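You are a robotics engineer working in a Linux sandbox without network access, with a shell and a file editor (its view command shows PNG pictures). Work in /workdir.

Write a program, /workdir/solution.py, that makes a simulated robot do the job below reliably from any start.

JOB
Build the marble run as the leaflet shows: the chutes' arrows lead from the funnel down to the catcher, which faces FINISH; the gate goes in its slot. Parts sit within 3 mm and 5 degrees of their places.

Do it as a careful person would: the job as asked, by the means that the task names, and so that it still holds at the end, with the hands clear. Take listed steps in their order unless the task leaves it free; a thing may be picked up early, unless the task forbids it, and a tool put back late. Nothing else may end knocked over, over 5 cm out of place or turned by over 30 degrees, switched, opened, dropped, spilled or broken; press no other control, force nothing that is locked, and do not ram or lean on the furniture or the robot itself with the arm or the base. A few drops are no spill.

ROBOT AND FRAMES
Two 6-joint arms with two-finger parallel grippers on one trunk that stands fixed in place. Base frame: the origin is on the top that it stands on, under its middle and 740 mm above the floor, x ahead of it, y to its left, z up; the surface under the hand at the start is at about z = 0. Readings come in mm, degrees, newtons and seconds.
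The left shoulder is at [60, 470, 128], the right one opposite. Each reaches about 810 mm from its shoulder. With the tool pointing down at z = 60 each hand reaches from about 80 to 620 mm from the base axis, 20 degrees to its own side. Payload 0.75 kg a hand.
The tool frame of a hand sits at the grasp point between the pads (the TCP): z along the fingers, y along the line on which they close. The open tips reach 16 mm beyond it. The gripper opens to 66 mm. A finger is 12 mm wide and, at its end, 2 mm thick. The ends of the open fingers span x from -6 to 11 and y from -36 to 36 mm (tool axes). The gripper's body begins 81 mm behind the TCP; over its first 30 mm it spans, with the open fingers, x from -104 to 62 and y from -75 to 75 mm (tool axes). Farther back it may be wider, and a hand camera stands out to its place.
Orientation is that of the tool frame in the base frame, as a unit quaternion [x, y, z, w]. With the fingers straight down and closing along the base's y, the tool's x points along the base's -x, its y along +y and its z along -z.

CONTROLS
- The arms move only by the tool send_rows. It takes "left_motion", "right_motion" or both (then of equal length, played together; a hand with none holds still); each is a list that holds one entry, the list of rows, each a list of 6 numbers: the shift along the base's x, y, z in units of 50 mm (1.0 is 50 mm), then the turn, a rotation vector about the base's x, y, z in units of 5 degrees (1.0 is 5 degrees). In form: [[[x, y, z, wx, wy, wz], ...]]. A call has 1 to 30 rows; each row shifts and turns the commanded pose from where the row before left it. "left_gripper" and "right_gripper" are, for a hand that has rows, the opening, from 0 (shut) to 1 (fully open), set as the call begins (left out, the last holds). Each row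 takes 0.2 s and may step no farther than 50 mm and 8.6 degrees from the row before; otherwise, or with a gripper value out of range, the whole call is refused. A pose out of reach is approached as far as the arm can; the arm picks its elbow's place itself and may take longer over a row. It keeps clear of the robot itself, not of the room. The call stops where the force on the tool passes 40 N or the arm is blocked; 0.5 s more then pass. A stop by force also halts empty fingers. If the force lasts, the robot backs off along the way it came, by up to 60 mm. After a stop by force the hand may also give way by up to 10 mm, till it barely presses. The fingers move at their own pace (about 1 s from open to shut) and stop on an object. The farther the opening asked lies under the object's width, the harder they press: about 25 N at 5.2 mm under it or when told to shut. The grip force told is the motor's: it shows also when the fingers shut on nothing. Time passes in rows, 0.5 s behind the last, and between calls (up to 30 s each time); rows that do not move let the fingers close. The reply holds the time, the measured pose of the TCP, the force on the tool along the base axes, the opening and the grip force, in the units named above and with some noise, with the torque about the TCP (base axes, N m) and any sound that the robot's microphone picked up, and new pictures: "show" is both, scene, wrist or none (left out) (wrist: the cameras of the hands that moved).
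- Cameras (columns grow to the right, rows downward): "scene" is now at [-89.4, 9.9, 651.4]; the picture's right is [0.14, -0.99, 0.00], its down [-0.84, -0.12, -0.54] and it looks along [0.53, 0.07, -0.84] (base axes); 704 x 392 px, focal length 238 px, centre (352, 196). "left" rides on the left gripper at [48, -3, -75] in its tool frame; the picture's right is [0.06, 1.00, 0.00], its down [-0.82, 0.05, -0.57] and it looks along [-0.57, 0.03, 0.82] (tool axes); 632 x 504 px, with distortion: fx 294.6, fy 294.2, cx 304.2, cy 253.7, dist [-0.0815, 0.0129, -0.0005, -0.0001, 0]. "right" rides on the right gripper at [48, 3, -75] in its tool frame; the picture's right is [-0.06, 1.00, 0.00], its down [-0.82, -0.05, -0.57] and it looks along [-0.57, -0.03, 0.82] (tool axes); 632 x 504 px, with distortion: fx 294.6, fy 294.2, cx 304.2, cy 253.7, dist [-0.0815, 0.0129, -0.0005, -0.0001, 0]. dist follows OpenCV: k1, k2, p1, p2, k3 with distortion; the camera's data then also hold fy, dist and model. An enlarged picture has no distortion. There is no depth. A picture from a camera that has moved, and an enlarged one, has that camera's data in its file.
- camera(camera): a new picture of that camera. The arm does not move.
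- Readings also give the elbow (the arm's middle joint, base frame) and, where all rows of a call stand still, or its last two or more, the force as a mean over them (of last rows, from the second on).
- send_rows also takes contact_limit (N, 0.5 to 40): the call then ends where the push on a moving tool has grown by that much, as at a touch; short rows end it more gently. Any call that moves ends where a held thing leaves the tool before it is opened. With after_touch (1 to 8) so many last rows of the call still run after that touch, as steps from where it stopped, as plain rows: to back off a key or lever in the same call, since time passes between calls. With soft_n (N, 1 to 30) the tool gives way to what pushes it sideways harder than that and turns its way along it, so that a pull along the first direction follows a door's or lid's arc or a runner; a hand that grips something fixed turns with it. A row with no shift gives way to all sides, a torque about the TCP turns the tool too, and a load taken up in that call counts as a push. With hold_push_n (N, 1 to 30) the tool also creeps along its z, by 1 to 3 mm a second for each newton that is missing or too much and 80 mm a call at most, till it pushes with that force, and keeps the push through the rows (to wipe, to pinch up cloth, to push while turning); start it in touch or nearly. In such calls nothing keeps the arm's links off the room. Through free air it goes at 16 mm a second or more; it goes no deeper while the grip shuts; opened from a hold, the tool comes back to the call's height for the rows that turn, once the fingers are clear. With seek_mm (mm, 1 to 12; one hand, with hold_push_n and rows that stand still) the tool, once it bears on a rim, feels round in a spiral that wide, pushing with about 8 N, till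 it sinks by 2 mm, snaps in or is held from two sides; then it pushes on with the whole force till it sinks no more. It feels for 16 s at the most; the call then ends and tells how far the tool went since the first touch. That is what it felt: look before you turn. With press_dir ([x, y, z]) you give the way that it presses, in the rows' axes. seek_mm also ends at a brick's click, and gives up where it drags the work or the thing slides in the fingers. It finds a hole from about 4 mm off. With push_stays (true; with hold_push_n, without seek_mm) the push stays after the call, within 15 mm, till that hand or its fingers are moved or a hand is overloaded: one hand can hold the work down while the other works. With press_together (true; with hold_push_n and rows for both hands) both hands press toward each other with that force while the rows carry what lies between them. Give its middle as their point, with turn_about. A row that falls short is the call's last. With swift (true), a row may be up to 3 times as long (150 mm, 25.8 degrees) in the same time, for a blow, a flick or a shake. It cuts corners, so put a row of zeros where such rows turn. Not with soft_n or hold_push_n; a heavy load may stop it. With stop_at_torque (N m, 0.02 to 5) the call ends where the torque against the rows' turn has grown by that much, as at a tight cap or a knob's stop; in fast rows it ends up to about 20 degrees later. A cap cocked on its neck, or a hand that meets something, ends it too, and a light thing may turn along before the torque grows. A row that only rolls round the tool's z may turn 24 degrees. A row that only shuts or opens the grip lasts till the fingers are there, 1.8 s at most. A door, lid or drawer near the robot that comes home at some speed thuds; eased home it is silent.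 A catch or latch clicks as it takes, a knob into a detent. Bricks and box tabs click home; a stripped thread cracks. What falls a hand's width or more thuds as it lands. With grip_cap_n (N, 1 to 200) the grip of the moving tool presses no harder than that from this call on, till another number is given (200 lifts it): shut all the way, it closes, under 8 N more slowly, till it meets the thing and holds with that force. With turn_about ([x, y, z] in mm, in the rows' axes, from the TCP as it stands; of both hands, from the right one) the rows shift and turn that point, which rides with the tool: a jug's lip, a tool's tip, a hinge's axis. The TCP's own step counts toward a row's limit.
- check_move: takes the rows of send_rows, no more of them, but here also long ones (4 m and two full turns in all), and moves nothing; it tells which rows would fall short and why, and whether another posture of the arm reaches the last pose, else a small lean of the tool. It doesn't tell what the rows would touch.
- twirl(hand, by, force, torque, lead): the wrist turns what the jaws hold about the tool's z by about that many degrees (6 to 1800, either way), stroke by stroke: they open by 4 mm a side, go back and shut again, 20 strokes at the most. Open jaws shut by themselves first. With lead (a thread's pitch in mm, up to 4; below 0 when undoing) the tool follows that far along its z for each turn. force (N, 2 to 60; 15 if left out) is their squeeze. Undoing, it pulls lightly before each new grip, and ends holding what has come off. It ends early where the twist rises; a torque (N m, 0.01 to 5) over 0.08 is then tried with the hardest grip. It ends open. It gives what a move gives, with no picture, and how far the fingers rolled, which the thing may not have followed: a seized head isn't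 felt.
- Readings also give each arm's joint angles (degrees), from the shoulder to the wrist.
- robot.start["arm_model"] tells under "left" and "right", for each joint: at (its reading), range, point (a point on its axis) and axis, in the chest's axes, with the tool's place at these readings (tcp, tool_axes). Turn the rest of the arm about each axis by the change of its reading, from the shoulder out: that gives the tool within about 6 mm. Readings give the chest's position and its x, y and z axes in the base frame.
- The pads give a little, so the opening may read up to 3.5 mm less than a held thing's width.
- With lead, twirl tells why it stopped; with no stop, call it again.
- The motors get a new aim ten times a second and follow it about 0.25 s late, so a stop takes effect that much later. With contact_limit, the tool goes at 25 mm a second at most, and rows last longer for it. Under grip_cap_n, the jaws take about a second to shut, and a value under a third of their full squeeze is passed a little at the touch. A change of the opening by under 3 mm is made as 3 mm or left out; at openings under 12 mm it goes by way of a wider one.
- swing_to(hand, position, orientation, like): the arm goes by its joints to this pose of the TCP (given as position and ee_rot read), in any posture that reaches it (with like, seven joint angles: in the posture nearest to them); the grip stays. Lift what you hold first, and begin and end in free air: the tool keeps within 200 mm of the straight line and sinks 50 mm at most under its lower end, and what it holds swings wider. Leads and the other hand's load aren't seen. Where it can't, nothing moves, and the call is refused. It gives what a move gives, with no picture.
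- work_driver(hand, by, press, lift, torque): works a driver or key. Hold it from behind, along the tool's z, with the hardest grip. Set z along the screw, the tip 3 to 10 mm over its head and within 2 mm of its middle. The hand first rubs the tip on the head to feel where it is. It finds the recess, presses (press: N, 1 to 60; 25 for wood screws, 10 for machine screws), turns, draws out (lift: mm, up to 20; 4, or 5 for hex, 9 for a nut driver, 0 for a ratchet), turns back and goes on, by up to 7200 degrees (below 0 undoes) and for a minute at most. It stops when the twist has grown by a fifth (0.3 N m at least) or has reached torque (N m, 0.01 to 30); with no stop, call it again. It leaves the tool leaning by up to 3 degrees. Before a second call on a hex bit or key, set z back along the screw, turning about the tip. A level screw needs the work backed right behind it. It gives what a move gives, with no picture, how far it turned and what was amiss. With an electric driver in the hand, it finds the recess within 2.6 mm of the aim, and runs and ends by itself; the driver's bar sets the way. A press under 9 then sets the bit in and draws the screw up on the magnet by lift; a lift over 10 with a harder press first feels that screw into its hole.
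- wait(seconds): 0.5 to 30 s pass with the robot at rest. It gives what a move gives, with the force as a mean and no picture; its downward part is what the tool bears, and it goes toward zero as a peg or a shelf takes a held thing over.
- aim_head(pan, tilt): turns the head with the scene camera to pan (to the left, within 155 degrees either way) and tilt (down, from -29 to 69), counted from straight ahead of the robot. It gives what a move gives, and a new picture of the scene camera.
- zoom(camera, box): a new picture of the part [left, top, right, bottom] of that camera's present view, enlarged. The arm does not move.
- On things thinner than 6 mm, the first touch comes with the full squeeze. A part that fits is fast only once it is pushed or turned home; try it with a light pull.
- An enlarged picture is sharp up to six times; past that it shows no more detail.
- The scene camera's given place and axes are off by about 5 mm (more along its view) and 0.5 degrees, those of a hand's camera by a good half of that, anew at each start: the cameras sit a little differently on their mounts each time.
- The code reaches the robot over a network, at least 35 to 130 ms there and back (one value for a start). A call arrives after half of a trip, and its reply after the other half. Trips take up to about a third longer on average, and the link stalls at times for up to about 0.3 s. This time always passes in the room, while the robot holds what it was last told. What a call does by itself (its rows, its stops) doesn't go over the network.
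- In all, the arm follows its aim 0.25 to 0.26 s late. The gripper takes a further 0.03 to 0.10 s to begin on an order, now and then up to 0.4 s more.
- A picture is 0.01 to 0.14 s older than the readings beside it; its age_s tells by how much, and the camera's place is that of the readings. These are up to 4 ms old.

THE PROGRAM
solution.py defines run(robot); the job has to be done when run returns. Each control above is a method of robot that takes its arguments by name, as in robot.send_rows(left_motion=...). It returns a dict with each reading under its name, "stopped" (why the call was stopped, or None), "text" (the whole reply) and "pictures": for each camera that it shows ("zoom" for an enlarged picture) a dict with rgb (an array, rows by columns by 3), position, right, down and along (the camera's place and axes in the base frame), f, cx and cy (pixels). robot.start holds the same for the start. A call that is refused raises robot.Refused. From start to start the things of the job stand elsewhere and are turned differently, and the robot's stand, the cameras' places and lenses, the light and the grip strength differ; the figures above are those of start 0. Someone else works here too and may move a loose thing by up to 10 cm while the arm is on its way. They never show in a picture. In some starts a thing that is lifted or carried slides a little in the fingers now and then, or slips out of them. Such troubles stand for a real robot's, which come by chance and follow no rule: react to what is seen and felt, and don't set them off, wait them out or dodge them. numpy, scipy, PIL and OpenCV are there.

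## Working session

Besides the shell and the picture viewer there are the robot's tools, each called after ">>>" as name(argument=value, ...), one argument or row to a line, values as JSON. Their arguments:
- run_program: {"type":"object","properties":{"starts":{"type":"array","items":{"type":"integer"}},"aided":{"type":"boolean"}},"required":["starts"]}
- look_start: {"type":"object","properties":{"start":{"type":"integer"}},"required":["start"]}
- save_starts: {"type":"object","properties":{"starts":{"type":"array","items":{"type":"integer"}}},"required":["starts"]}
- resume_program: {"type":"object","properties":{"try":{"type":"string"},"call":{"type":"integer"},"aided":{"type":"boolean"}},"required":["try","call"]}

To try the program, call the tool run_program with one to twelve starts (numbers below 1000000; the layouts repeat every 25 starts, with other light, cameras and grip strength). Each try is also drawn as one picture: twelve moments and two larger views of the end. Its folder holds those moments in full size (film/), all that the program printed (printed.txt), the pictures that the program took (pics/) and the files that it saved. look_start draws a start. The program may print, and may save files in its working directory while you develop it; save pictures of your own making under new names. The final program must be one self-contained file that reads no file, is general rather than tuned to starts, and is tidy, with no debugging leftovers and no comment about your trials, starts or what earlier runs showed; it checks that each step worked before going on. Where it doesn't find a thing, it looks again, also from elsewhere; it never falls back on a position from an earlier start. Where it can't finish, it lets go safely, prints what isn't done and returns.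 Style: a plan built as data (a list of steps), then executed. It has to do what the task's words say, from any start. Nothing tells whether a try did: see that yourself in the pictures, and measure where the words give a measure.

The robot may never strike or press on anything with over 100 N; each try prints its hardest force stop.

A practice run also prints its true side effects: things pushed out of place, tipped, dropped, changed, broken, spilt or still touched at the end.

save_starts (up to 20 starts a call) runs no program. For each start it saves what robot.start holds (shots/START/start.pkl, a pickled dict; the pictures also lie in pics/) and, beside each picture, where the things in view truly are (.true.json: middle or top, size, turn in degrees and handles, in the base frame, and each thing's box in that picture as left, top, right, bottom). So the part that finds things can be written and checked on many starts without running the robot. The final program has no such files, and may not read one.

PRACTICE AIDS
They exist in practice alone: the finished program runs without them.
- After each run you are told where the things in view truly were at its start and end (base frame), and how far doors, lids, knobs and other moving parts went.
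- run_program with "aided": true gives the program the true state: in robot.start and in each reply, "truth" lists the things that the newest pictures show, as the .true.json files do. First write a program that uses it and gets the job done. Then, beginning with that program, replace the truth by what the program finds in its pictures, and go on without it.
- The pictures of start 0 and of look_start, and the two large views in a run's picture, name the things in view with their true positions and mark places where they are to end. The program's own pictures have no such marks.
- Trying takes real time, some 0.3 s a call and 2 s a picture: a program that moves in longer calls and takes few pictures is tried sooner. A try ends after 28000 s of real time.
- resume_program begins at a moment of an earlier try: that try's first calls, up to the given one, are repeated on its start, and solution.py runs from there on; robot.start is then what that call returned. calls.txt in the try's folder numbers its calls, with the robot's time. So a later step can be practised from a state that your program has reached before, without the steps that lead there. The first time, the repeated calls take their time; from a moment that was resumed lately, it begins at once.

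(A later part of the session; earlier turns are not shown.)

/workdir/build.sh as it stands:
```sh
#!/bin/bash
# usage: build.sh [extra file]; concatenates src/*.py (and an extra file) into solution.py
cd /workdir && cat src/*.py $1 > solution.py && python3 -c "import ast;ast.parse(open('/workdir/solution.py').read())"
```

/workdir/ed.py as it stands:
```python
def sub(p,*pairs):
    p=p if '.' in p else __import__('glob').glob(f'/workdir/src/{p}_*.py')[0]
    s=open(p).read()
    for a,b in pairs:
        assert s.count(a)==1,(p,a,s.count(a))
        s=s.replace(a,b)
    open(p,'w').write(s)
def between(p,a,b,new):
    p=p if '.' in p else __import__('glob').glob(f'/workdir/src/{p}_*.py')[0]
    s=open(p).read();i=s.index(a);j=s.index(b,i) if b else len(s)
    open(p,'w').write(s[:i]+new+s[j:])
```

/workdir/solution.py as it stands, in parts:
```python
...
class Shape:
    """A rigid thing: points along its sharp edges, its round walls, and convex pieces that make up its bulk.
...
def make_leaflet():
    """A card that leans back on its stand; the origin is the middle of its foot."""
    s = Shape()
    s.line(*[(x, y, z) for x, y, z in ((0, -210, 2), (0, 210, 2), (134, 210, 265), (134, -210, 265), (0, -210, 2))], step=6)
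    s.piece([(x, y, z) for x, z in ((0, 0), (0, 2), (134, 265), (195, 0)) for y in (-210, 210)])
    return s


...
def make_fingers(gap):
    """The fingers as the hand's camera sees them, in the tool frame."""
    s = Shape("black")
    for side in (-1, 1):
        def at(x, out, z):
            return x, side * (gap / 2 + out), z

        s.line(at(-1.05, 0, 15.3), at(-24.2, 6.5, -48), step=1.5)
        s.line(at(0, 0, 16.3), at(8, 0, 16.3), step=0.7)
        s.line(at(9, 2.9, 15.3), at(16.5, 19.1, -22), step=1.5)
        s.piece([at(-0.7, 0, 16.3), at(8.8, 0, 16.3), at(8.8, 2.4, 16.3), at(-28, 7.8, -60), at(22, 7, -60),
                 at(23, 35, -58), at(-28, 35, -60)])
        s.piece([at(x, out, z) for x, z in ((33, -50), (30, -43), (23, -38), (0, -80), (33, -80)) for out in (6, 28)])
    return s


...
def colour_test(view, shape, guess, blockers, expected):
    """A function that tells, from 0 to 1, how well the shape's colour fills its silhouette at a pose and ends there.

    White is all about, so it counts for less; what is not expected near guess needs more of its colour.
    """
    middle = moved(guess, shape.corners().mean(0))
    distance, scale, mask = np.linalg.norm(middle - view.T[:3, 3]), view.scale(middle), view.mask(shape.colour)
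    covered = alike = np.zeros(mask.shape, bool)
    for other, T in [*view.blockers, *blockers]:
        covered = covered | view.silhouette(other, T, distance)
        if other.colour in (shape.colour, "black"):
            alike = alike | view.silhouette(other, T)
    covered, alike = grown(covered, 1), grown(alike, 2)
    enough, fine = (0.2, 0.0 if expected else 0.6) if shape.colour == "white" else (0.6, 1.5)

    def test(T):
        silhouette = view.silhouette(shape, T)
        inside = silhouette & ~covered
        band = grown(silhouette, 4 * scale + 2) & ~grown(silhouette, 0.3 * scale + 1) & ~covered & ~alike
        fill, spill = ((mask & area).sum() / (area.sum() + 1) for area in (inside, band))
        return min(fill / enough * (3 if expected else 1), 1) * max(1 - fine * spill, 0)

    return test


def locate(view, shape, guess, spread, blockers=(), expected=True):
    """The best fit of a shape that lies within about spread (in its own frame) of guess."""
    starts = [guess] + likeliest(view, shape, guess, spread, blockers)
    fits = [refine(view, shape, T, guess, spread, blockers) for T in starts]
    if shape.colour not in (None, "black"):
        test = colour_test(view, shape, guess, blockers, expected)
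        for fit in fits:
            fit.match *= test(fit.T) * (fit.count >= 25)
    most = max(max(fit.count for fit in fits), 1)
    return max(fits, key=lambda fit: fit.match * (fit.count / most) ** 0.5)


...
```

>>> run_program(
  starts=[129,138,143,139],
)

```text
start 129: the program ran to its end; ended at 82 s after 29 calls; force stops 0; side effects: none; picture: runs/021_start129/film.png
truly, at the start (base frame, mm): tower column middle [420.0, -474.0, 20.0], turned -111.0 degrees; tower column middle [277.0, -245.0, 20.0], turned 168.0 degrees; tower column middle [206.0, -332.0, 20.0], turned 6.0 degrees; tower column middle [242.0, 394.0, 20.0], turned -43.0 degrees; tower column middle [144.0, -11.0, 20.0], turned 75.0 degrees; marble chute middle [349.0, 167.0, 20.0], turned -90.0 degrees; marble chute middle [196.0, -477.0, 20.0], turned 94.0 degrees; marble chute middle [533.0, 279.0, 20.0], turned 53.0 degrees; marble chute middle [402.0, -331.0, 20.0], turned 76.0 degrees; marble catcher middle [198.0, 211.0, 20.0], turned -11.0 degrees; start funnel middle [405.0, 370.0, 16.0], turned -77.0 degrees; start gate middle [638.0, -347.0, 7.0], turned 91.0 degrees; marble run board middle [335.0, -70.0, 16.0], turned -90.0 degrees; marble run leaflet middle [573.0, -63.0, 133.0], turned -91.0 degrees; gate rest middle [355.0, -495.0, 8.0], turned -90.0 degrees
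truly, at the end (base frame, mm): tower column middle [420.0, -474.0, 20.0], turned -111.0 degrees; tower column middle [277.0, -245.0, 20.0], turned 168.0 degrees; tower column middle [206.0, -332.0, 20.0], turned 6.0 degrees; tower column middle [242.0, 394.0, 20.0], turned -43.0 degrees; tower column middle [144.0, -11.0, 20.0], turned 75.0 degrees; marble chute middle [349.0, 167.0, 20.0], turned -90.0 degrees; marble chute middle [196.0, -477.0, 20.0], turned 94.0 degrees; marble chute middle [533.0, 279.0, 20.0], turned 53.0 degrees; marble chute middle [402.0, -331.0, 20.0], turned 76.0 degrees; marble catcher middle [198.0, 211.0, 20.0], turned -11.0 degrees; start funnel middle [405.0, 370.0, 16.0], turned -77.0 degrees; start gate middle [638.0, -347.0, 7.0], turned 91.0 degrees; marble run board middle [335.0, -70.0, 16.0], turned -90.0 degrees; marble run leaflet middle [573.0, -63.0, 133.0], turned -91.0 degrees; gate rest middle [355.0, -495.0, 8.0], turned -90.0 degrees; blue t-shirt middle [-73.0, -848.0, 25.0], its own corners (two of the hem, then the upper outer ends) [[-74.0, -762.0, 2.0], [-106.0, -846.0, 14.0], [27.0, -825.0, 1.0], [-146.0, -832.0, 1.0]], the middle of its top edge [14.0, -914.0, 3.0], 19% lying open
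in distance_to
    self.cache[colour] = cv2.distanceTransform((~self.mask(colour)).astype(np.uint8), cv2.DIST_L2, 3)
                                                 ~~~~~~~~~^^^^^^^^
  File "solution.py", line 443, in mask
    low, high = HUES[colour]
                ~~~~^^^^^^^^
KeyError: 'black'

start 138: the program ran to its end; ended at 80 s after 28 calls; force stops 0; side effects: none; picture: runs/021_start138/film.png
truly, at the start (base frame, mm): tower column middle [87.0, -183.0, 20.0], turned -88.0 degrees; tower column middle [-41.0, -388.0, 20.0], turned 157.0 degrees; tower column middle [88.0, -258.0, 20.0], turned -126.0 degrees; tower column middle [371.0, 233.0, 20.0], turned -140.0 degrees; tower column middle [-89.0, 160.0, 20.0], turned 108.0 degrees; marble chute middle [118.0, 220.0, 20.0], turned -113.0 degrees; marble chute middle [187.0, -296.0, 20.0], turned 94.0 degrees; marble chute middle [280.0, 205.0, 20.0], turned -88.0 degrees; marble chute middle [340.0, -377.0, 20.0], turned -31.0 degrees; marble catcher middle [136.0, 349.0, 20.0], turned -174.0 degrees; start funnel middle [310.0, 444.0, 16.0], turned -31.0 degrees; start gate middle [261.0, -225.0, 7.0], turned -15.0 degrees; gate rest middle [205.0, -445.0, 8.0], turned -90.0 degrees; marble run leaflet middle [454.0, -74.0, 133.0], turned -82.0 degrees; marble run board middle [185.0, -20.0, 16.0], turned -90.0 degrees
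truly, at the end (base frame, mm): tower column middle [87.0, -183.0, 20.0], turned -88.0 degrees; tower column middle [-41.0, -388.0, 20.0], turned 157.0 degrees; tower column middle [88.0, -258.0, 20.0], turned -126.0 degrees; tower column middle [-89.0, 160.0, 20.0], turned 108.0 degrees; marble chute middle [118.0, 220.0, 20.0], turned -113.0 degrees; marble chute middle [187.0, -296.0, 20.0], turned 94.0 degrees; marble chute middle [280.0, 205.0, 20.0], turned -88.0 degrees; marble chute middle [340.0, -377.0, 20.0], turned -31.0 degrees; marble catcher middle [136.0, 349.0, 20.0], turned -174.0 degrees; start funnel middle [310.0, 444.0, 16.0], turned -31.0 degrees; start gate middle [261.0, -225.0, 7.0], turned -15.0 degrees; marble run board middle [185.0, -20.0, 16.0], turned -90.0 degrees; marble run leaflet middle [454.0, -74.0, 133.0], turned -82.0 degrees; gate rest middle [205.0, -445.0, 8.0], turned -90.0 degrees
in distance_to
    self.cache[colour] = cv2.distanceTransform((~self.mask(colour)).astype(np.uint8), cv2.DIST_L2, 3)
                                                 ~~~~~~~~~^^^^^^^^
  File "solution.py", line 443, in mask
    low, high = HUES[colour]
                ~~~~^^^^^^^^
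KeyError: 'black'

start 143: the program ran to its end; ended at 79 s after 29 calls; force stops 0; side effects: none; picture: runs/021_start143/film.png
truly, at the start (base frame, mm): tower column middle [485.0, 2.0, 20.0], turned -94.0 degrees; tower column middle [134.0, -286.0, 20.0], turned -83.0 degrees; tower column middle [490.0, -57.0, 20.0], turned 87.0 degrees; tower column middle [155.0, 197.0, 20.0], turned -76.0 degrees; tower column middle [381.0, 220.0, 20.0], turned 82.0 degrees; marble chute middle [248.0, 301.0, 20.0], turned -87.0 degrees; marble chute middle [533.0, -293.0, 20.0], turned -74.0 degrees; marble chute middle [456.0, 319.0, 20.0], turned 79.0 degrees; marble chute middle [377.0, -200.0, 20.0], turned 125.0 degrees; marble catcher middle [347.0, 423.0, 20.0], turned -79.0 degrees; start funnel middle [477.0, 473.0, 16.0], turned -91.0 degrees; start gate middle [256.0, -413.0, 7.0], turned -60.0 degrees; marble run board middle [335.0, 30.0, 16.0], turned -90.0 degrees; marble run leaflet middle [632.0, 34.0, 133.0], turned -90.0 degrees; gate rest middle [355.0, -395.0, 8.0], turned -90.0 degrees
truly, at the end (base frame, mm): tower column middle [485.0, 2.0, 20.0], turned -94.0 degrees; tower column middle [134.0, -286.0, 20.0], turned -83.0 degrees; tower column middle [490.0, -57.0, 20.0], turned 87.0 degrees; tower column middle [155.0, 197.0, 20.0], turned -76.0 degrees; tower column middle [381.0, 220.0, 20.0], turned 82.0 degrees; marble chute middle [248.0, 301.0, 20.0], turned -87.0 degrees; marble chute middle [533.0, -293.0, 20.0], turned -74.0 degrees; marble chute middle [456.0, 319.0, 20.0], turned 79.0 degrees; marble chute middle [377.0, -200.0, 20.0], turned 125.0 degrees; marble catcher middle [347.0, 423.0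, 20.0], turned -79.0 degrees; start funnel middle [477.0, 473.0, 16.0], turned -91.0 degrees; start gate middle [256.0, -413.0, 7.0], turned -60.0 degrees; marble run board middle [335.0, 30.0, 16.0], turned -90.0 degrees; marble run leaflet middle [632.0, 34.0, 133.0], turned -90.0 degrees; blue t-shirt middle [-73.0, -748.0, 25.0], its own corners (two of the hem, then the upper outer ends) [[-74.0, -662.0, 2.0], [-106.0, -746.0, 14.0], [26.0, -725.0, 1.0], [-147.0, -732.0, 1.0]], the middle of its top edge [14.0, -814.0, 3.0], 19% lying open
in distance_to
    self.cache[colour] = cv2.distanceTransform((~self.mask(colour)).astype(np.uint8), cv2.DIST_L2, 3)
                                                 ~~~~~~~~~^^^^^^^^
  File "solution.py", line 443, in mask
    low, high = HUES[colour]
                ~~~~^^^^^^^^
KeyError: 'black'

start 139: the program ran to its end; ended at 78 s after 28 calls; force stops 0; side effects: none; picture: runs/021_start139/film.png
truly, at the start (base frame, mm): tower column middle [296.0, -256.0, 20.0], turned 81.0 degrees; tower column middle [455.0, -200.0, 20.0], turned 14.0 degrees; tower column middle [208.0, -126.0, 20.0], turned -79.0 degrees; tower column middle [259.0, 451.0, 20.0], turned -94.0 degrees; tower column middle [413.0, 287.0, 20.0], turned -76.0 degrees; marble chute middle [183.0, 257.0, 20.0], turned 167.0 degrees; marble chute middle [71.0, -273.0, 20.0], turned 113.0 degrees; marble chute middle [401.0, 398.0, 20.0], turned 149.0 degrees; marble chute middle [387.0, -142.0, 20.0], turned 98.0 degrees; marble catcher middle [235.0, 564.0, 20.0], turned -159.0 degrees; start funnel middle [402.0, 541.0, 16.0], turned 103.0 degrees; start gate middle [379.0, -375.0, 7.0], turned 31.0 degrees; gate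 rest middle [305.0, -345.0, 8.0], turned -90.0 degrees; marble run board middle [285.0, 80.0, 16.0], turned -90.0 degrees
truly, at the end (base frame, mm): tower column middle [296.0, -256.0, 20.0], turned 81.0 degrees; tower column middle [455.0, -200.0, 20.0], turned 14.0 degrees; tower column middle [208.0, -126.0, 20.0], turned -79.0 degrees; tower column middle [259.0, 451.0, 20.0], turned -94.0 degrees; tower column middle [413.0, 287.0, 20.0], turned -76.0 degrees; marble chute middle [183.0, 257.0, 20.0], turned 167.0 degrees; marble chute middle [71.0, -273.0, 20.0], turned 113.0 degrees; marble chute middle [401.0, 398.0, 20.0], turned 149.0 degrees; marble chute middle [387.0, -142.0, 20.0], turned 98.0 degrees; marble catcher middle [235.0, 564.0, 20.0], turned -159.0 degrees; start funnel middle [402.0, 541.0, 16.0], turned 103.0 degrees; start gate middle [379.0, -375.0, 7.0], turned 31.0 degrees; marble run board middle [285.0, 80.0, 16.0], turned -90.0 degrees; marble run leaflet middle [574.0, 72.0, 133.0], turned -88.0 degrees; blue t-shirt middle [-123.0, -698.0, 25.0], its own corners (two of the hem, then the upper outer ends) [[-124.0, -612.0, 2.0], [-156.0, -696.0, 14.0], [-24.0, -675.0, 1.0], [-197.0, -682.0, 1.0]], the middle of its top edge [-36.0, -764.0, 3.0], 19% lying open; laundry basket middle [330.0, -905.0, 40.0], turned -180.0 degrees
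in distance_to
    self.cache[colour] = cv2.distanceTransform((~self.mask(colour)).astype(np.uint8), cv2.DIST_L2, 3)
                                                 ~~~~~~~~~^^^^^^^^
  File "solution.py", line 443, in mask
    low, high = HUES[colour]
                ~~~~^^^^^^^^
KeyError: 'black'
```

```bash
cd /workdir && python3 - <<'E'
from ed import *
sub('b',('    s = Shape("black")\n','    s = Shape()\n'))
sub('c',('other.colour in (shape.colour, "black")','other.colour in (shape.colour, None)'),('if shape.colour not in (None, "black"):','if shape.colour:'))
E
./build.sh devlog.py; grep survey runs/021_*/log.txt | cut -c1-420; python3 -m pyflakes solution.py 2>&1 | head
```

```text
runs/021_start129/log.txt:[ 21   18s] survey 22s board [327.7 -67.4  -0.3] leaflet [483.1  49.   -1.7] wall 732 done 0 missing {} | funnel(400,371,16) catcher(193,214,19) column(269,-242,20) column(198,-329,20) column(411,-472,20) column(238,397,20) column(138,-8,20) gate(629,-347,7 t90) blue(345,169,19) red(187,-475,19) purple(527,279,20) green(394,-330,18)
runs/021_start138/log.txt:[ 21   15s] survey 29s board [194.4 -20.7  -0.3] leaflet [372.4 -87.4   7.3] wall 598 done 0 missing {} | funnel(321,442,16) catcher(148,348,19) column(381,231,20) column(96,-258,20) column(-78,161,19) column(-33,-388,21) column(96,-184,20) gate(270,-227,7 t90) blue(129,220,19) red(196,-297,19) purple(291,204,19) green(348,-380,19)
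runs/021_start139/log.txt:[ 20   12s] survey 29s board [279.9  81.1  -0.2] leaflet [473.4  69.    1.9] wall 685 done 0 missing {} | funnel(400,542,15) catcher(233,566,19) column(409,288,20) column(450,-199,19) column(290,-255,19) column(256,453,20) column(202,-124,20) gate(372,-374,7 t90) blue(179,259,19) red(65,-271,19) purple(399,400,18) green(382,-141,18)
runs/021_start143/log.txt:[ 21   17s] survey 23s board [337.6  31.2  -0. ] leaflet [546.5  34.8  -0.3] wall 747 done 0 missing {} | funnel(480,474,16) catcher(351,425,20) column(137,-284,20) column(384,221,20) column(159,199,20) column(488,3,20) column(494,-56,19) gate(259,-411,7 t90) blue(251,303,19) red(537,-293,19) purple(460,320,19) green(381,-200,18)
python3.13: No module named pyflakes
```

>>> run_program(
  starts=[129,138,143,139],
)

```text
start 129: the program ran to its end; ended at 804 s after 333 calls; force stops 1, the hardest at 40 N; side effects: none; picture: runs/022_start129/film.png
truly, at the start (base frame, mm): tower column middle [420.0, -474.0, 20.0], turned -111.0 degrees; tower column middle [277.0, -245.0, 20.0], turned 168.0 degrees; tower column middle [206.0, -332.0, 20.0], turned 6.0 degrees; tower column middle [242.0, 394.0, 20.0], turned -43.0 degrees; tower column middle [144.0, -11.0, 20.0], turned 75.0 degrees; marble chute middle [349.0, 167.0, 20.0], turned -90.0 degrees; marble chute middle [196.0, -477.0, 20.0], turned 94.0 degrees; marble chute middle [533.0, 279.0, 20.0], turned 53.0 degrees; marble chute middle [402.0, -331.0, 20.0], turned 76.0 degrees; marble catcher middle [198.0, 211.0, 20.0], turned -11.0 degrees; start funnel middle [405.0, 370.0, 16.0], turned -77.0 degrees; start gate middle [638.0, -347.0, 7.0], turned 91.0 degrees; marble run board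 middle [335.0, -70.0, 16.0], turned -90.0 degrees; marble run leaflet middle [573.0, -63.0, 133.0], turned -91.0 degrees; gate rest middle [355.0, -495.0, 8.0], turned -90.0 degrees
truly, at the end (base frame, mm): tower column middle [417.0, -70.0, 139.0], turned -171.0 degrees; tower column middle [417.0, -70.0, 43.0], turned 169.0 degrees; tower column middle [305.0, -135.0, 43.0], turned 6.0 degrees; tower column middle [305.0, -5.0, 107.0], turned -86.0 degrees; tower column middle [305.0, -135.0, 75.0], turned 44.0 degrees; marble chute middle [361.0, -38.0, 75.0], turned 150.0 degrees; marble chute middle [361.0, -103.0, 107.0], turned 30.0 degrees; marble chute middle [305.0, -70.0, 139.0], turned -90.0 degrees; marble chute middle [361.0, -38.0, 171.0], turned 150.0 degrees; marble catcher middle [288.0, -5.0, 43.0], turned -180.0 degrees; start funnel middle [417.0, -70.0, 199.0], turned 42.0 degrees; start gate middle [361.0, -38.0, 181.0], turned -30.0 degrees; long spacer middle [275.0, 660.0, 17.0], turned -90.0 degrees; medium spacer middle [275.0, 600.0, 12.0], turned -90.0 degrees; short spacer middle [275.0, 720.0, 6.0], turned -90.0 degrees; medium spacer middle [335.0, 660.0, 12.0], turned -90.0 degrees
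Trouble: the right arm was stopped: stopped in row 2 (right hand): the force on the tool passed its limit at 40 N (the readings are from after the stop); the commanded pose is now the measured one
Trouble: the right arm was stopped: row 25 (row 25: the arm is stretched; short by 22.0 mm and 1.0 degrees)
The marble run is built.

start 138: the program ran to its end; ended at 578 s after 315 calls; force stops 0; side effects: none; picture: runs/022_start138/film.png
truly, at the start (base frame, mm): tower column middle [87.0, -183.0, 20.0], turned -88.0 degrees; tower column middle [-41.0, -388.0, 20.0], turned 157.0 degrees; tower column middle [88.0, -258.0, 20.0], turned -126.0 degrees; tower column middle [371.0, 233.0, 20.0], turned -140.0 degrees; tower column middle [-89.0, 160.0, 20.0], turned 108.0 degrees; marble chute middle [118.0, 220.0, 20.0], turned -113.0 degrees; marble chute middle [187.0, -296.0, 20.0], turned 94.0 degrees; marble chute middle [280.0, 205.0, 20.0], turned -88.0 degrees; marble chute middle [340.0, -377.0, 20.0], turned -31.0 degrees; marble catcher middle [136.0, 349.0, 20.0], turned -174.0 degrees; start funnel middle [310.0, 444.0, 16.0], turned -31.0 degrees; start gate middle [261.0, -225.0, 7.0], turned -15.0 degrees; gate rest middle [205.0, -445.0, 8.0], turned -90.0 degrees; marble run leaflet middle [454.0, -74.0, 133.0], turned -82.0 degrees; marble run board middle [185.0, -20.0, 16.0], turned -90.0 degrees
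truly, at the end (base frame, mm): tower column middle [155.0, -86.0, 75.0], turned -103.0 degrees; tower column middle [-41.0, -388.0, 20.0], turned 157.0 degrees; tower column middle [155.0, -85.0, 43.0], turned -126.0 degrees; tower column middle [267.0, -20.0, 43.0], turned -171.0 degrees; tower column middle [155.0, 44.0, 107.0], turned 154.0 degrees; marble chute middle [211.0, 12.0, 75.0], turned 150.0 degrees; marble chute middle [211.0, -53.0, 107.0], turned 30.0 degrees; marble chute middle [155.0, -21.0, 139.0], turned -90.0 degrees; marble chute middle [340.0, -377.0, 20.0], turned -31.0 degrees; marble catcher middle [138.0, 45.0, 43.0], turned -180.0 degrees; start funnel middle [310.0, 444.0, 16.0], turned -31.0 degrees; start gate middle [261.0, -225.0, 7.0], turned -15.0 degrees; long spacer middle [125.0, 710.0, 17.0], turned -90.0 degrees; medium spacer middle [125.0, 650.0, 12.0], turned -90.0 degrees; medium spacer middle [185.0, 710.0, 12.0], turned -90.0 degrees; short spacer middle [185.0, 650.0, 6.0], turned -90.0 degrees
Trouble: there is no column within reach
Trouble: there is no column within reach
Trouble: there is no column within reach
Trouble: there is no column within reach
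Trouble: there is no column within reach
Trouble: there is no column within reach
Trouble: there is no column within reach
Trouble: there is no column within reach
Trouble: there is no column within reach
Trouble: there is no column within reach
Trouble: there is no column within reach
Not done: column on C, storey 3
Not done: green chute on C to A, storey 4
Not done: gate on C to A, storey 4
Not done: funnel on C, storey 5

start 143: the program ran to its end; ended at 614 s after 246 calls; force stops 0; side effects: none; picture: runs/022_start143/film.png
truly, at the start (base frame, mm): tower column middle [485.0, 2.0, 20.0], turned -94.0 degrees; tower column middle [134.0, -286.0, 20.0], turned -83.0 degrees; tower column middle [490.0, -57.0, 20.0], turned 87.0 degrees; tower column middle [155.0, 197.0, 20.0], turned -76.0 degrees; tower column middle [381.0, 220.0, 20.0], turned 82.0 degrees; marble chute middle [248.0, 301.0, 20.0], turned -87.0 degrees; marble chute middle [533.0, -293.0, 20.0], turned -74.0 degrees; marble chute middle [456.0, 319.0, 20.0], turned 79.0 degrees; marble chute middle [377.0, -200.0, 20.0], turned 125.0 degrees; marble catcher middle [347.0, 423.0, 20.0], turned -79.0 degrees; start funnel middle [477.0, 473.0, 16.0], turned -91.0 degrees; start gate middle [256.0, -413.0, 7.0], turned -60.0 degrees; marble run board middle [335.0, 30.0, 16.0], turned -90.0 degrees; marble run leaflet middle [632.0, 34.0, 133.0], turned -90.0 degrees; gate rest middle [355.0, -395.0, 8.0], turned -90.0 degrees
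truly, at the end (base frame, mm): tower column middle [419.0, 30.0, 139.0], turned -95.0 degrees; tower column middle [305.0, -35.0, 43.0], turned -98.0 degrees; tower column middle [306.0, -35.0, 75.0], turned 102.0 degrees; tower column middle [306.0, 95.0, 107.0], turned -60.0 degrees; marble chute middle [362.0, 63.0, 75.0], turned 150.0 degrees; marble chute middle [362.0, -2.0, 107.0], turned 30.0 degrees; marble chute middle [306.0, 30.0, 139.0], turned -90.0 degrees; marble chute middle [362.0, 63.0, 171.0], turned 150.0 degrees; marble catcher middle [288.0, 95.0, 43.0], turned 180.0 degrees; start funnel middle [419.0, 31.0, 199.0], turned 71.0 degrees; start gate middle [362.0, 63.0, 181.0], turned -30.0 degrees; medium spacer middle [275.0, 700.0, 12.0], turned -90.0 degrees; long spacer middle [275.0, 760.0, 17.0], turned -90.0 degrees; thumb nut middle [305.0, 635.0, 7.0], turned -90.0 degrees; short spacer middle [335.0, 700.0, 6.0], turned -90.0 degrees; medium spacer middle [335.0, 760.0, 12.0], turned -90.0 degrees
The marble run is built.

start 139: the program ran to its end; ended at 586 s after 247 calls; force stops 0; side effects: none; picture: runs/022_start139/film.png
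truly, at the start (base frame, mm): tower column middle [296.0, -256.0, 20.0], turned 81.0 degrees; tower column middle [455.0, -200.0, 20.0], turned 14.0 degrees; tower column middle [208.0, -126.0, 20.0], turned -79.0 degrees; tower column middle [259.0, 451.0, 20.0], turned -94.0 degrees; tower column middle [413.0, 287.0, 20.0], turned -76.0 degrees; marble chute middle [183.0, 257.0, 20.0], turned 167.0 degrees; marble chute middle [71.0, -273.0, 20.0], turned 113.0 degrees; marble chute middle [401.0, 398.0, 20.0], turned 149.0 degrees; marble chute middle [387.0, -142.0, 20.0], turned 98.0 degrees; marble catcher middle [235.0, 564.0, 20.0], turned -159.0 degrees; start funnel middle [402.0, 541.0, 16.0], turned 103.0 degrees; start gate middle [379.0, -375.0, 7.0], turned 31.0 degrees; gate rest middle [305.0, -345.0, 8.0], turned -90.0 degrees; marble run board middle [285.0, 80.0, 16.0], turned -90.0 degrees
truly, at the end (base frame, mm): tower column middle [255.0, 15.0, 75.0], turned 96.0 degrees; tower column middle [255.0, 15.0, 43.0], turned 89.0 degrees; tower column middle [368.0, 80.0, 139.0], turned -50.0 degrees; tower column middle [255.0, 145.0, 107.0], turned -141.0 degrees; tower column middle [368.0, 80.0, 43.0], turned -90.0 degrees; marble chute middle [311.0, 112.0, 75.0], turned 150.0 degrees; marble chute middle [311.0, 47.0, 107.0], turned 30.0 degrees; marble chute middle [255.0, 80.0, 139.0], turned -90.0 degrees; marble chute middle [312.0, 112.0, 171.0], turned 150.0 degrees; marble catcher middle [238.0, 144.0, 43.0], turned -178.0 degrees; start funnel middle [369.0, 80.0, 199.0], turned 43.0 degrees; start gate middle [312.0, 112.0, 181.0], turned -30.0 degrees; medium spacer middle [225.0, 750.0, 12.0], turned -90.0 degrees;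 thumb nut middle [255.0, 685.0, 7.0], turned -90.0 degrees; short spacer middle [285.0, 750.0, 6.0], turned -90.0 degrees; crank handle middle [335.0, 675.0, 13.0], turned -90.0 degrees
The marble run is built.
```

```bash
cd /workdir; for s in 129 138 143 139; do echo == $s; ./L $s | head -50; done
```

```text
== 129
[ 59  179s]   SLID [-1.1 -0.5  4.5 -0.6  6.2  0.7] gap 20.7
[ 60  182s]   NOT HOME [ 0.4  0.7 19.2 -0.1  6.2  1.7]
[ 68  197s]   SLID [-0.8  0.1  3.4  0.1  5.2 -0.1] gap 20.7
[ 71  204s]   NOT HOME [-1.4  1.4 15.1 -0.4  1.4  1.2]
[105  289s]     LOW sight blue chute 0.63 n 366 
[116  322s]     LOW sight column 0.29 n 158 
[116  322s]   hand search column 1s column(421,-552,20)
[116  322s]   REPLAN
[129  358s]     LOW sight red chute 0.68 n 238 
[139  382s]     LOW sight red chute 0.62 n 377 
[163  458s]     LOW sight purple chute 0.67 n 350 
[176  498s]     LOW sight purple chute 0.64 n 373 
[177  500s]     LOW sight purple chute 0.69 n 390 
[178  501s]     LOW sight purple chute 0.66 n 377 
[179  503s]     LOW sight purple chute 0.67 n 373 
[180  505s]     LOW sight purple chute 0.64 n 373 
[204  566s]     LOW sight green chute 0.68 n 410 
[222  611s]   STOP stopped in row 2 (right hand): the force on the tool passed its limit at 40 N (the readings are from after the stop); the commanded pose is now the measured one []
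[222  611s]   TROUBLE the right arm was stopped: stopped in row 2 (right hand): the force on the tool passed its limit at 40 N (the readings are from after the stop); the commanded pose is n
[244  640s]   STOP None [('right hand out of reach, approached as far as the arm can', 'row 25 (row 25: the arm is stretched; short by 22.0 mm and 1.0 degrees)')]
[244  640s]   TROUBLE the right arm was stopped: row 25 (row 25: the arm is stretched; short by 22.0 mm and 1.0 degrees)
[266  666s]   REPLAN
[333  802s] end; real 1009 cpu 102 picture calls 221 501 other calls 387
== 138
[ 84  248s]     LOW sight blue chute 0.64 n 396 
[ 85  251s]     LOW sight blue chute 0.53 n 376 
[107  314s]     LOW sight red chute 0.59 n 384 
[108  315s]     LOW sight red chute 0.61 n 368 
[130  377s]     LOW sight purple chute 0.70 n 386 
[131  380s]     LOW sight purple chute 0.53 n 376 
[141  403s]     LOW sight purple chute 0.69 n 368 
[141  403s]   TROUBLE there is no column within reach
[162  423s]   TROUBLE there is no column within reach
[179  440s]   TROUBLE there is no column within reach
[196  457s]   TROUBLE there is no column within reach
[213  474s]   TROUBLE there is no column within reach
[230  491s]   TROUBLE there is no column within reach
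[247  509s]   TROUBLE there is no column within reach
[264  526s]   TROUBLE there is no column within reach
[281  543s]   TROUBLE there is no column within reach
[298  560s]   TROUBLE there is no column within reach
[315  577s]   TROUBLE there is no column within reach
[315  577s] end; real 814 cpu 225 picture calls 258 401 other calls 178
== 143
[ 81  226s]     LOW sight blue chute 0.67 n 373 
[104  287s]     LOW sight red chute 0.55 n 381 
[128  354s]     LOW sight purple chute 0.67 n 376 
[153  424s]     LOW sight green chute 0.64 n 401 
[246  613s] end; real 862 cpu 68 picture calls 154 403 other calls 370
== 139
[ 49  148s]   SLID [-1.  -0.1  4.3  0.1  6.7  0.2] gap 21.0
[ 78  221s]     LOW sight blue chute 0.58 n 359 
[100  277s]     LOW sight red chute 0.57 n 385 
[101  278s]     LOW sight red chute 0.59 n 378 
[126  341s]     LOW sight purple chute 0.54 n 352 
[152  411s]     LOW sight green chute 0.62 n 379 
[163  441s]     LOW sight green chute 0.66 n 383 
[164  443s]     LOW sight green chute 0.56 n 370 
[247  585s] end; real 825 cpu 77 picture calls 158 409 other calls 317
```

View /workdir/runs/022_start138/film.png

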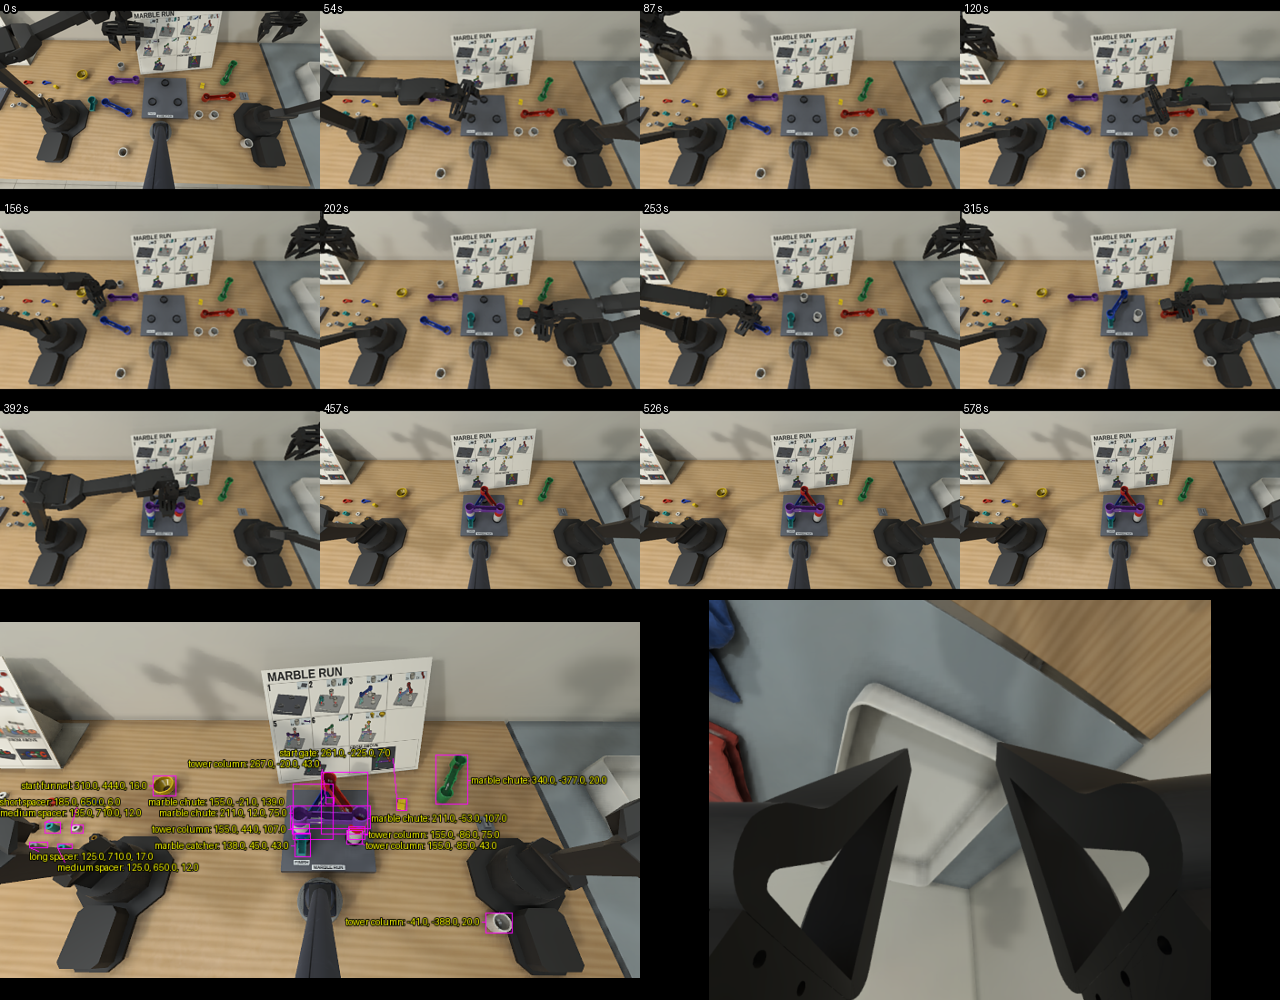

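```bash
cd /workdir && awk '$2>=50 && $2<=78' runs/022_start129/log.txt | sed 's/^\[ */[/' | head -0; grep -nE "^\[ ?(4[5-9]|5[0-9]|6[0-9]|7[0-8]) " runs/022_start129/log.txt | grep -v "  fit " | cut -c1-200; echo; grep -E "^\[(21[5-9]|2[2-9][0-9]|30[0-9]) " runs/022_start129/log.txt | grep -v "  fit " | cut -c1-250
```

```text
27:[ 46  152s]    taken gap 20.7 hold [-0.1  0.  -1.   0.  -0.1  0. ]
52:[ 55  173s]    lined up [ 0.2  0.5 12.1 -0.   0.  -0.1] hold [-0.2  0.1 -1.2  0.  -0.2 -0.1] place-belief [-0.1 -0.1 -0.1]
53:[ 56  175s]    pressed [-0.4 -1.   4.6] F [ 0.8 -3.  11.3]
57:[ 58  178s]    pressed [-1.4 -1.4 11.6] F [-1.3  0.1 15.5]
63:[ 59  179s]   SLID [-1.1 -0.5  4.5 -0.6  6.2  0.7] gap 20.7
65:[ 60  182s]   NOT HOME [ 0.4  0.7 19.2 -0.1  6.2  1.7]
108:[ 66  194s]    lined up [ 1.8 -0.5 11.3 -0.1  0.   0. ] hold [-1.7  0.1 -1.5  0.1  7.4 -0.7] place-belief [-0.1 -0.  -0.2]
109:[ 67  196s]    pressed [ 0.1 -0.3  3.2] F [ 3.3 -5.  10.8]
113:[ 68  197s]   SLID [-0.8  0.1  3.4  0.1  5.2 -0.1] gap 20.7
115:[ 69  201s]    pressed [-0.  -1.4 14. ] F [-9.6 18.7 13.7]
119:[ 71  204s]   NOT HOME [-1.4  1.4 15.1 -0.4  1.4  1.2]
138:[ 73  207s]    lined up [-1.4 -0.1 13.3  0.3  0.1 -0.1] hold [-3.   0.1 -1.4  0.1 13.7 -0.5] place-belief [-0.6 -0.2 -0.1]
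139:[ 74  210s]    pressed [-1.   0.4  4.9] F [ 3.3 -5.9 15. ]
143:[ 75  211s]    home [-0.5  0.2  1.1  0.3  0.  -0.2]
147:[ 77  214s]    seated [ 0.4 -0.3  0.2 -0.  -0.2 -0.2] 0.84
148:[ 77  214s] MOVE column(198,-329,20) -> B0 right cost 0.8 (0.0,0.8) lean 0,0 plan 1s

[222  611s]   STOP stopped in row 2 (right hand): the force on the tool passed its limit at 40 N (the readings are from after the stop); the commanded pose is now the measured one []
[222  611s]   TROUBLE the right arm was stopped: stopped in row 2 (right hand): the force on the tool passed its limit at 40 N (the readings are from after the stop); the commanded pose is now the measured one
[243  626s] survey 5s board [327.8 -67.4  -0.3] leaflet [483.3  50.5  -1.6] wall 733 done 10 missing {} | funnel(400,373,17) gate(630,-345,7 t90)
[243  626s] MOVE gate(630,-345,7 t90) -> STAGE [ 565.8 -344.2] t90 right cost 11.1 (1.1,0.0) lean 15,15 plan 1s
[244  640s]   STOP None [('right hand out of reach, approached as far as the arm can', 'row 25 (row 25: the arm is stretched; short by 22.0 mm and 1.0 degrees)')]
[244  640s]   TROUBLE the right arm was stopped: row 25 (row 25: the arm is stretched; short by 22.0 mm and 1.0 degrees)
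[263  649s] survey 6s board [327.8 -67.4  -0.3] leaflet [483.3  50.5  -1.6] wall 733 done 10 missing {} | funnel(400,373,17) gate(630,-345,7 t90)
[263  649s] MOVE gate(630,-345,7 t90) -> STAGE [267.4 121.9] t90 right cost 11.1 (0.8,0.6) lean 45,45 plan 1s
[266  666s]   REPLAN
[266  666s] MOVE gate(632,-334,9 t90) -> STAGE [127.5 185.7] t90 right cost 13.8 (0.0,0.1) lean 23,30 plan 1s
[272  679s]    taken gap 31.8 hold [-0.2  0.  -0.7 -0.   0.1 -0. ]
[277  694s]    pressed [-0.1  0.8  3.6] F [0.4 2.8 9. ]
[280  699s] MOVE gate(112,182,8 t90) -> CA4 left cost 2.8 (0.5,1.9) lean 35,55 plan 0s
[289  723s]    taken gap 20.0 hold [-0.   0.   0.8  0.   0.6  0. ]
[294  740s]    lined up [ 0.6  0.1 18.3  0.1  0.  -0.1] hold [ 0.7 -0.  -0.5 -0.   0.8  0.1] place-belief [-0.2  0.2 -0.6]
[295  743s]    pressed [ 0.5 -0.1  6.5] F [-3.   1.9  6.1]
[297  744s]    home [-0.1 -0.1  2.3  0.2  1.1 -0. ]
[300  748s]    seated [ 0.  -0.1  2.   0.1  0.5 -0. ] 0.93
[300  748s] MOVE funnel(400,373,17) -> C5 left cost 3.1 (0.0,1.3) lean 40,40 plan 0s
[305  766s]    taken gap 55.9 hold [-0.1  0.  -0.1  0.   0.2  0. ]
[309  780s]    lined up [-0.4  0.4  8.3  0.3 -0.1  0.2] hold [-0.2  0.1 -0.2  0.   0.   0. ] place-belief [ 0.3  0.  -1.1]
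```

```bash
cd /workdir && grep -E "^\[(21[0-9]|22[0-3]) " runs/022_start129/log.txt | grep -v "  fit " | cut -c1-250; sed -n '215,226p' runs/022_start129/calls.txt | cut -c1-260; sed -n '244,247p' runs/022_start129/calls.txt | cut -c1-200;  C=3 python3 show.py 129 55 57 59 66 68 70
```

```text
[210  584s]    lined up [ 0.5  0.1 12.1 -0.2  0.3  0.2] hold [ 0.1 -0.1 -1.8  0.   0.2  0.3] place-belief [-0.3 -0.4 -0.3]
[211  587s]    pressed [-0.1  0.2  5.2] F [ 7.9 14.5  5.3]
[212  588s]    home [-0.4 -0.2  0.6 -0.9 -0.1 -0.3]
[214  592s]    seated [-0.2 -0.2  0.2  0.  -0.1 -0.3] 0.91
[214  592s] MOVE gate(629,-347,7 t90) -> STAGE [ 152.  -214.5] t90 right cost 10.3 (1.0,0.1) lean 15,15 plan 1s
[222  611s]   STOP stopped in row 2 (right hand): the force on the tool passed its limit at 40 N (the readings are from after the stop); the commanded pose is now the measured one []
[222  611s]   TROUBLE the right arm was stopped: stopped in row 2 (right hand): the force on the tool passed its limit at 40 N (the readings are from after the stop); the commanded pose is now the measured one
215 600.9 s send_rows
216 605.6 s send_rows
217 605.7 s zoom
218 608.1 s send_rows
219 608.2 s zoom
220 610.0 s send_rows
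221 610.2 s zoom
222 611.3 s send_rows
223 613.3 s send_rows
224 616.4 s send_rows
225 623.2 s send_rows
226 624.4 s send_rows
244 639.6 s send_rows
245 646.3 s send_rows
246 647.7 s send_rows
247 648.9 s aim_head
```

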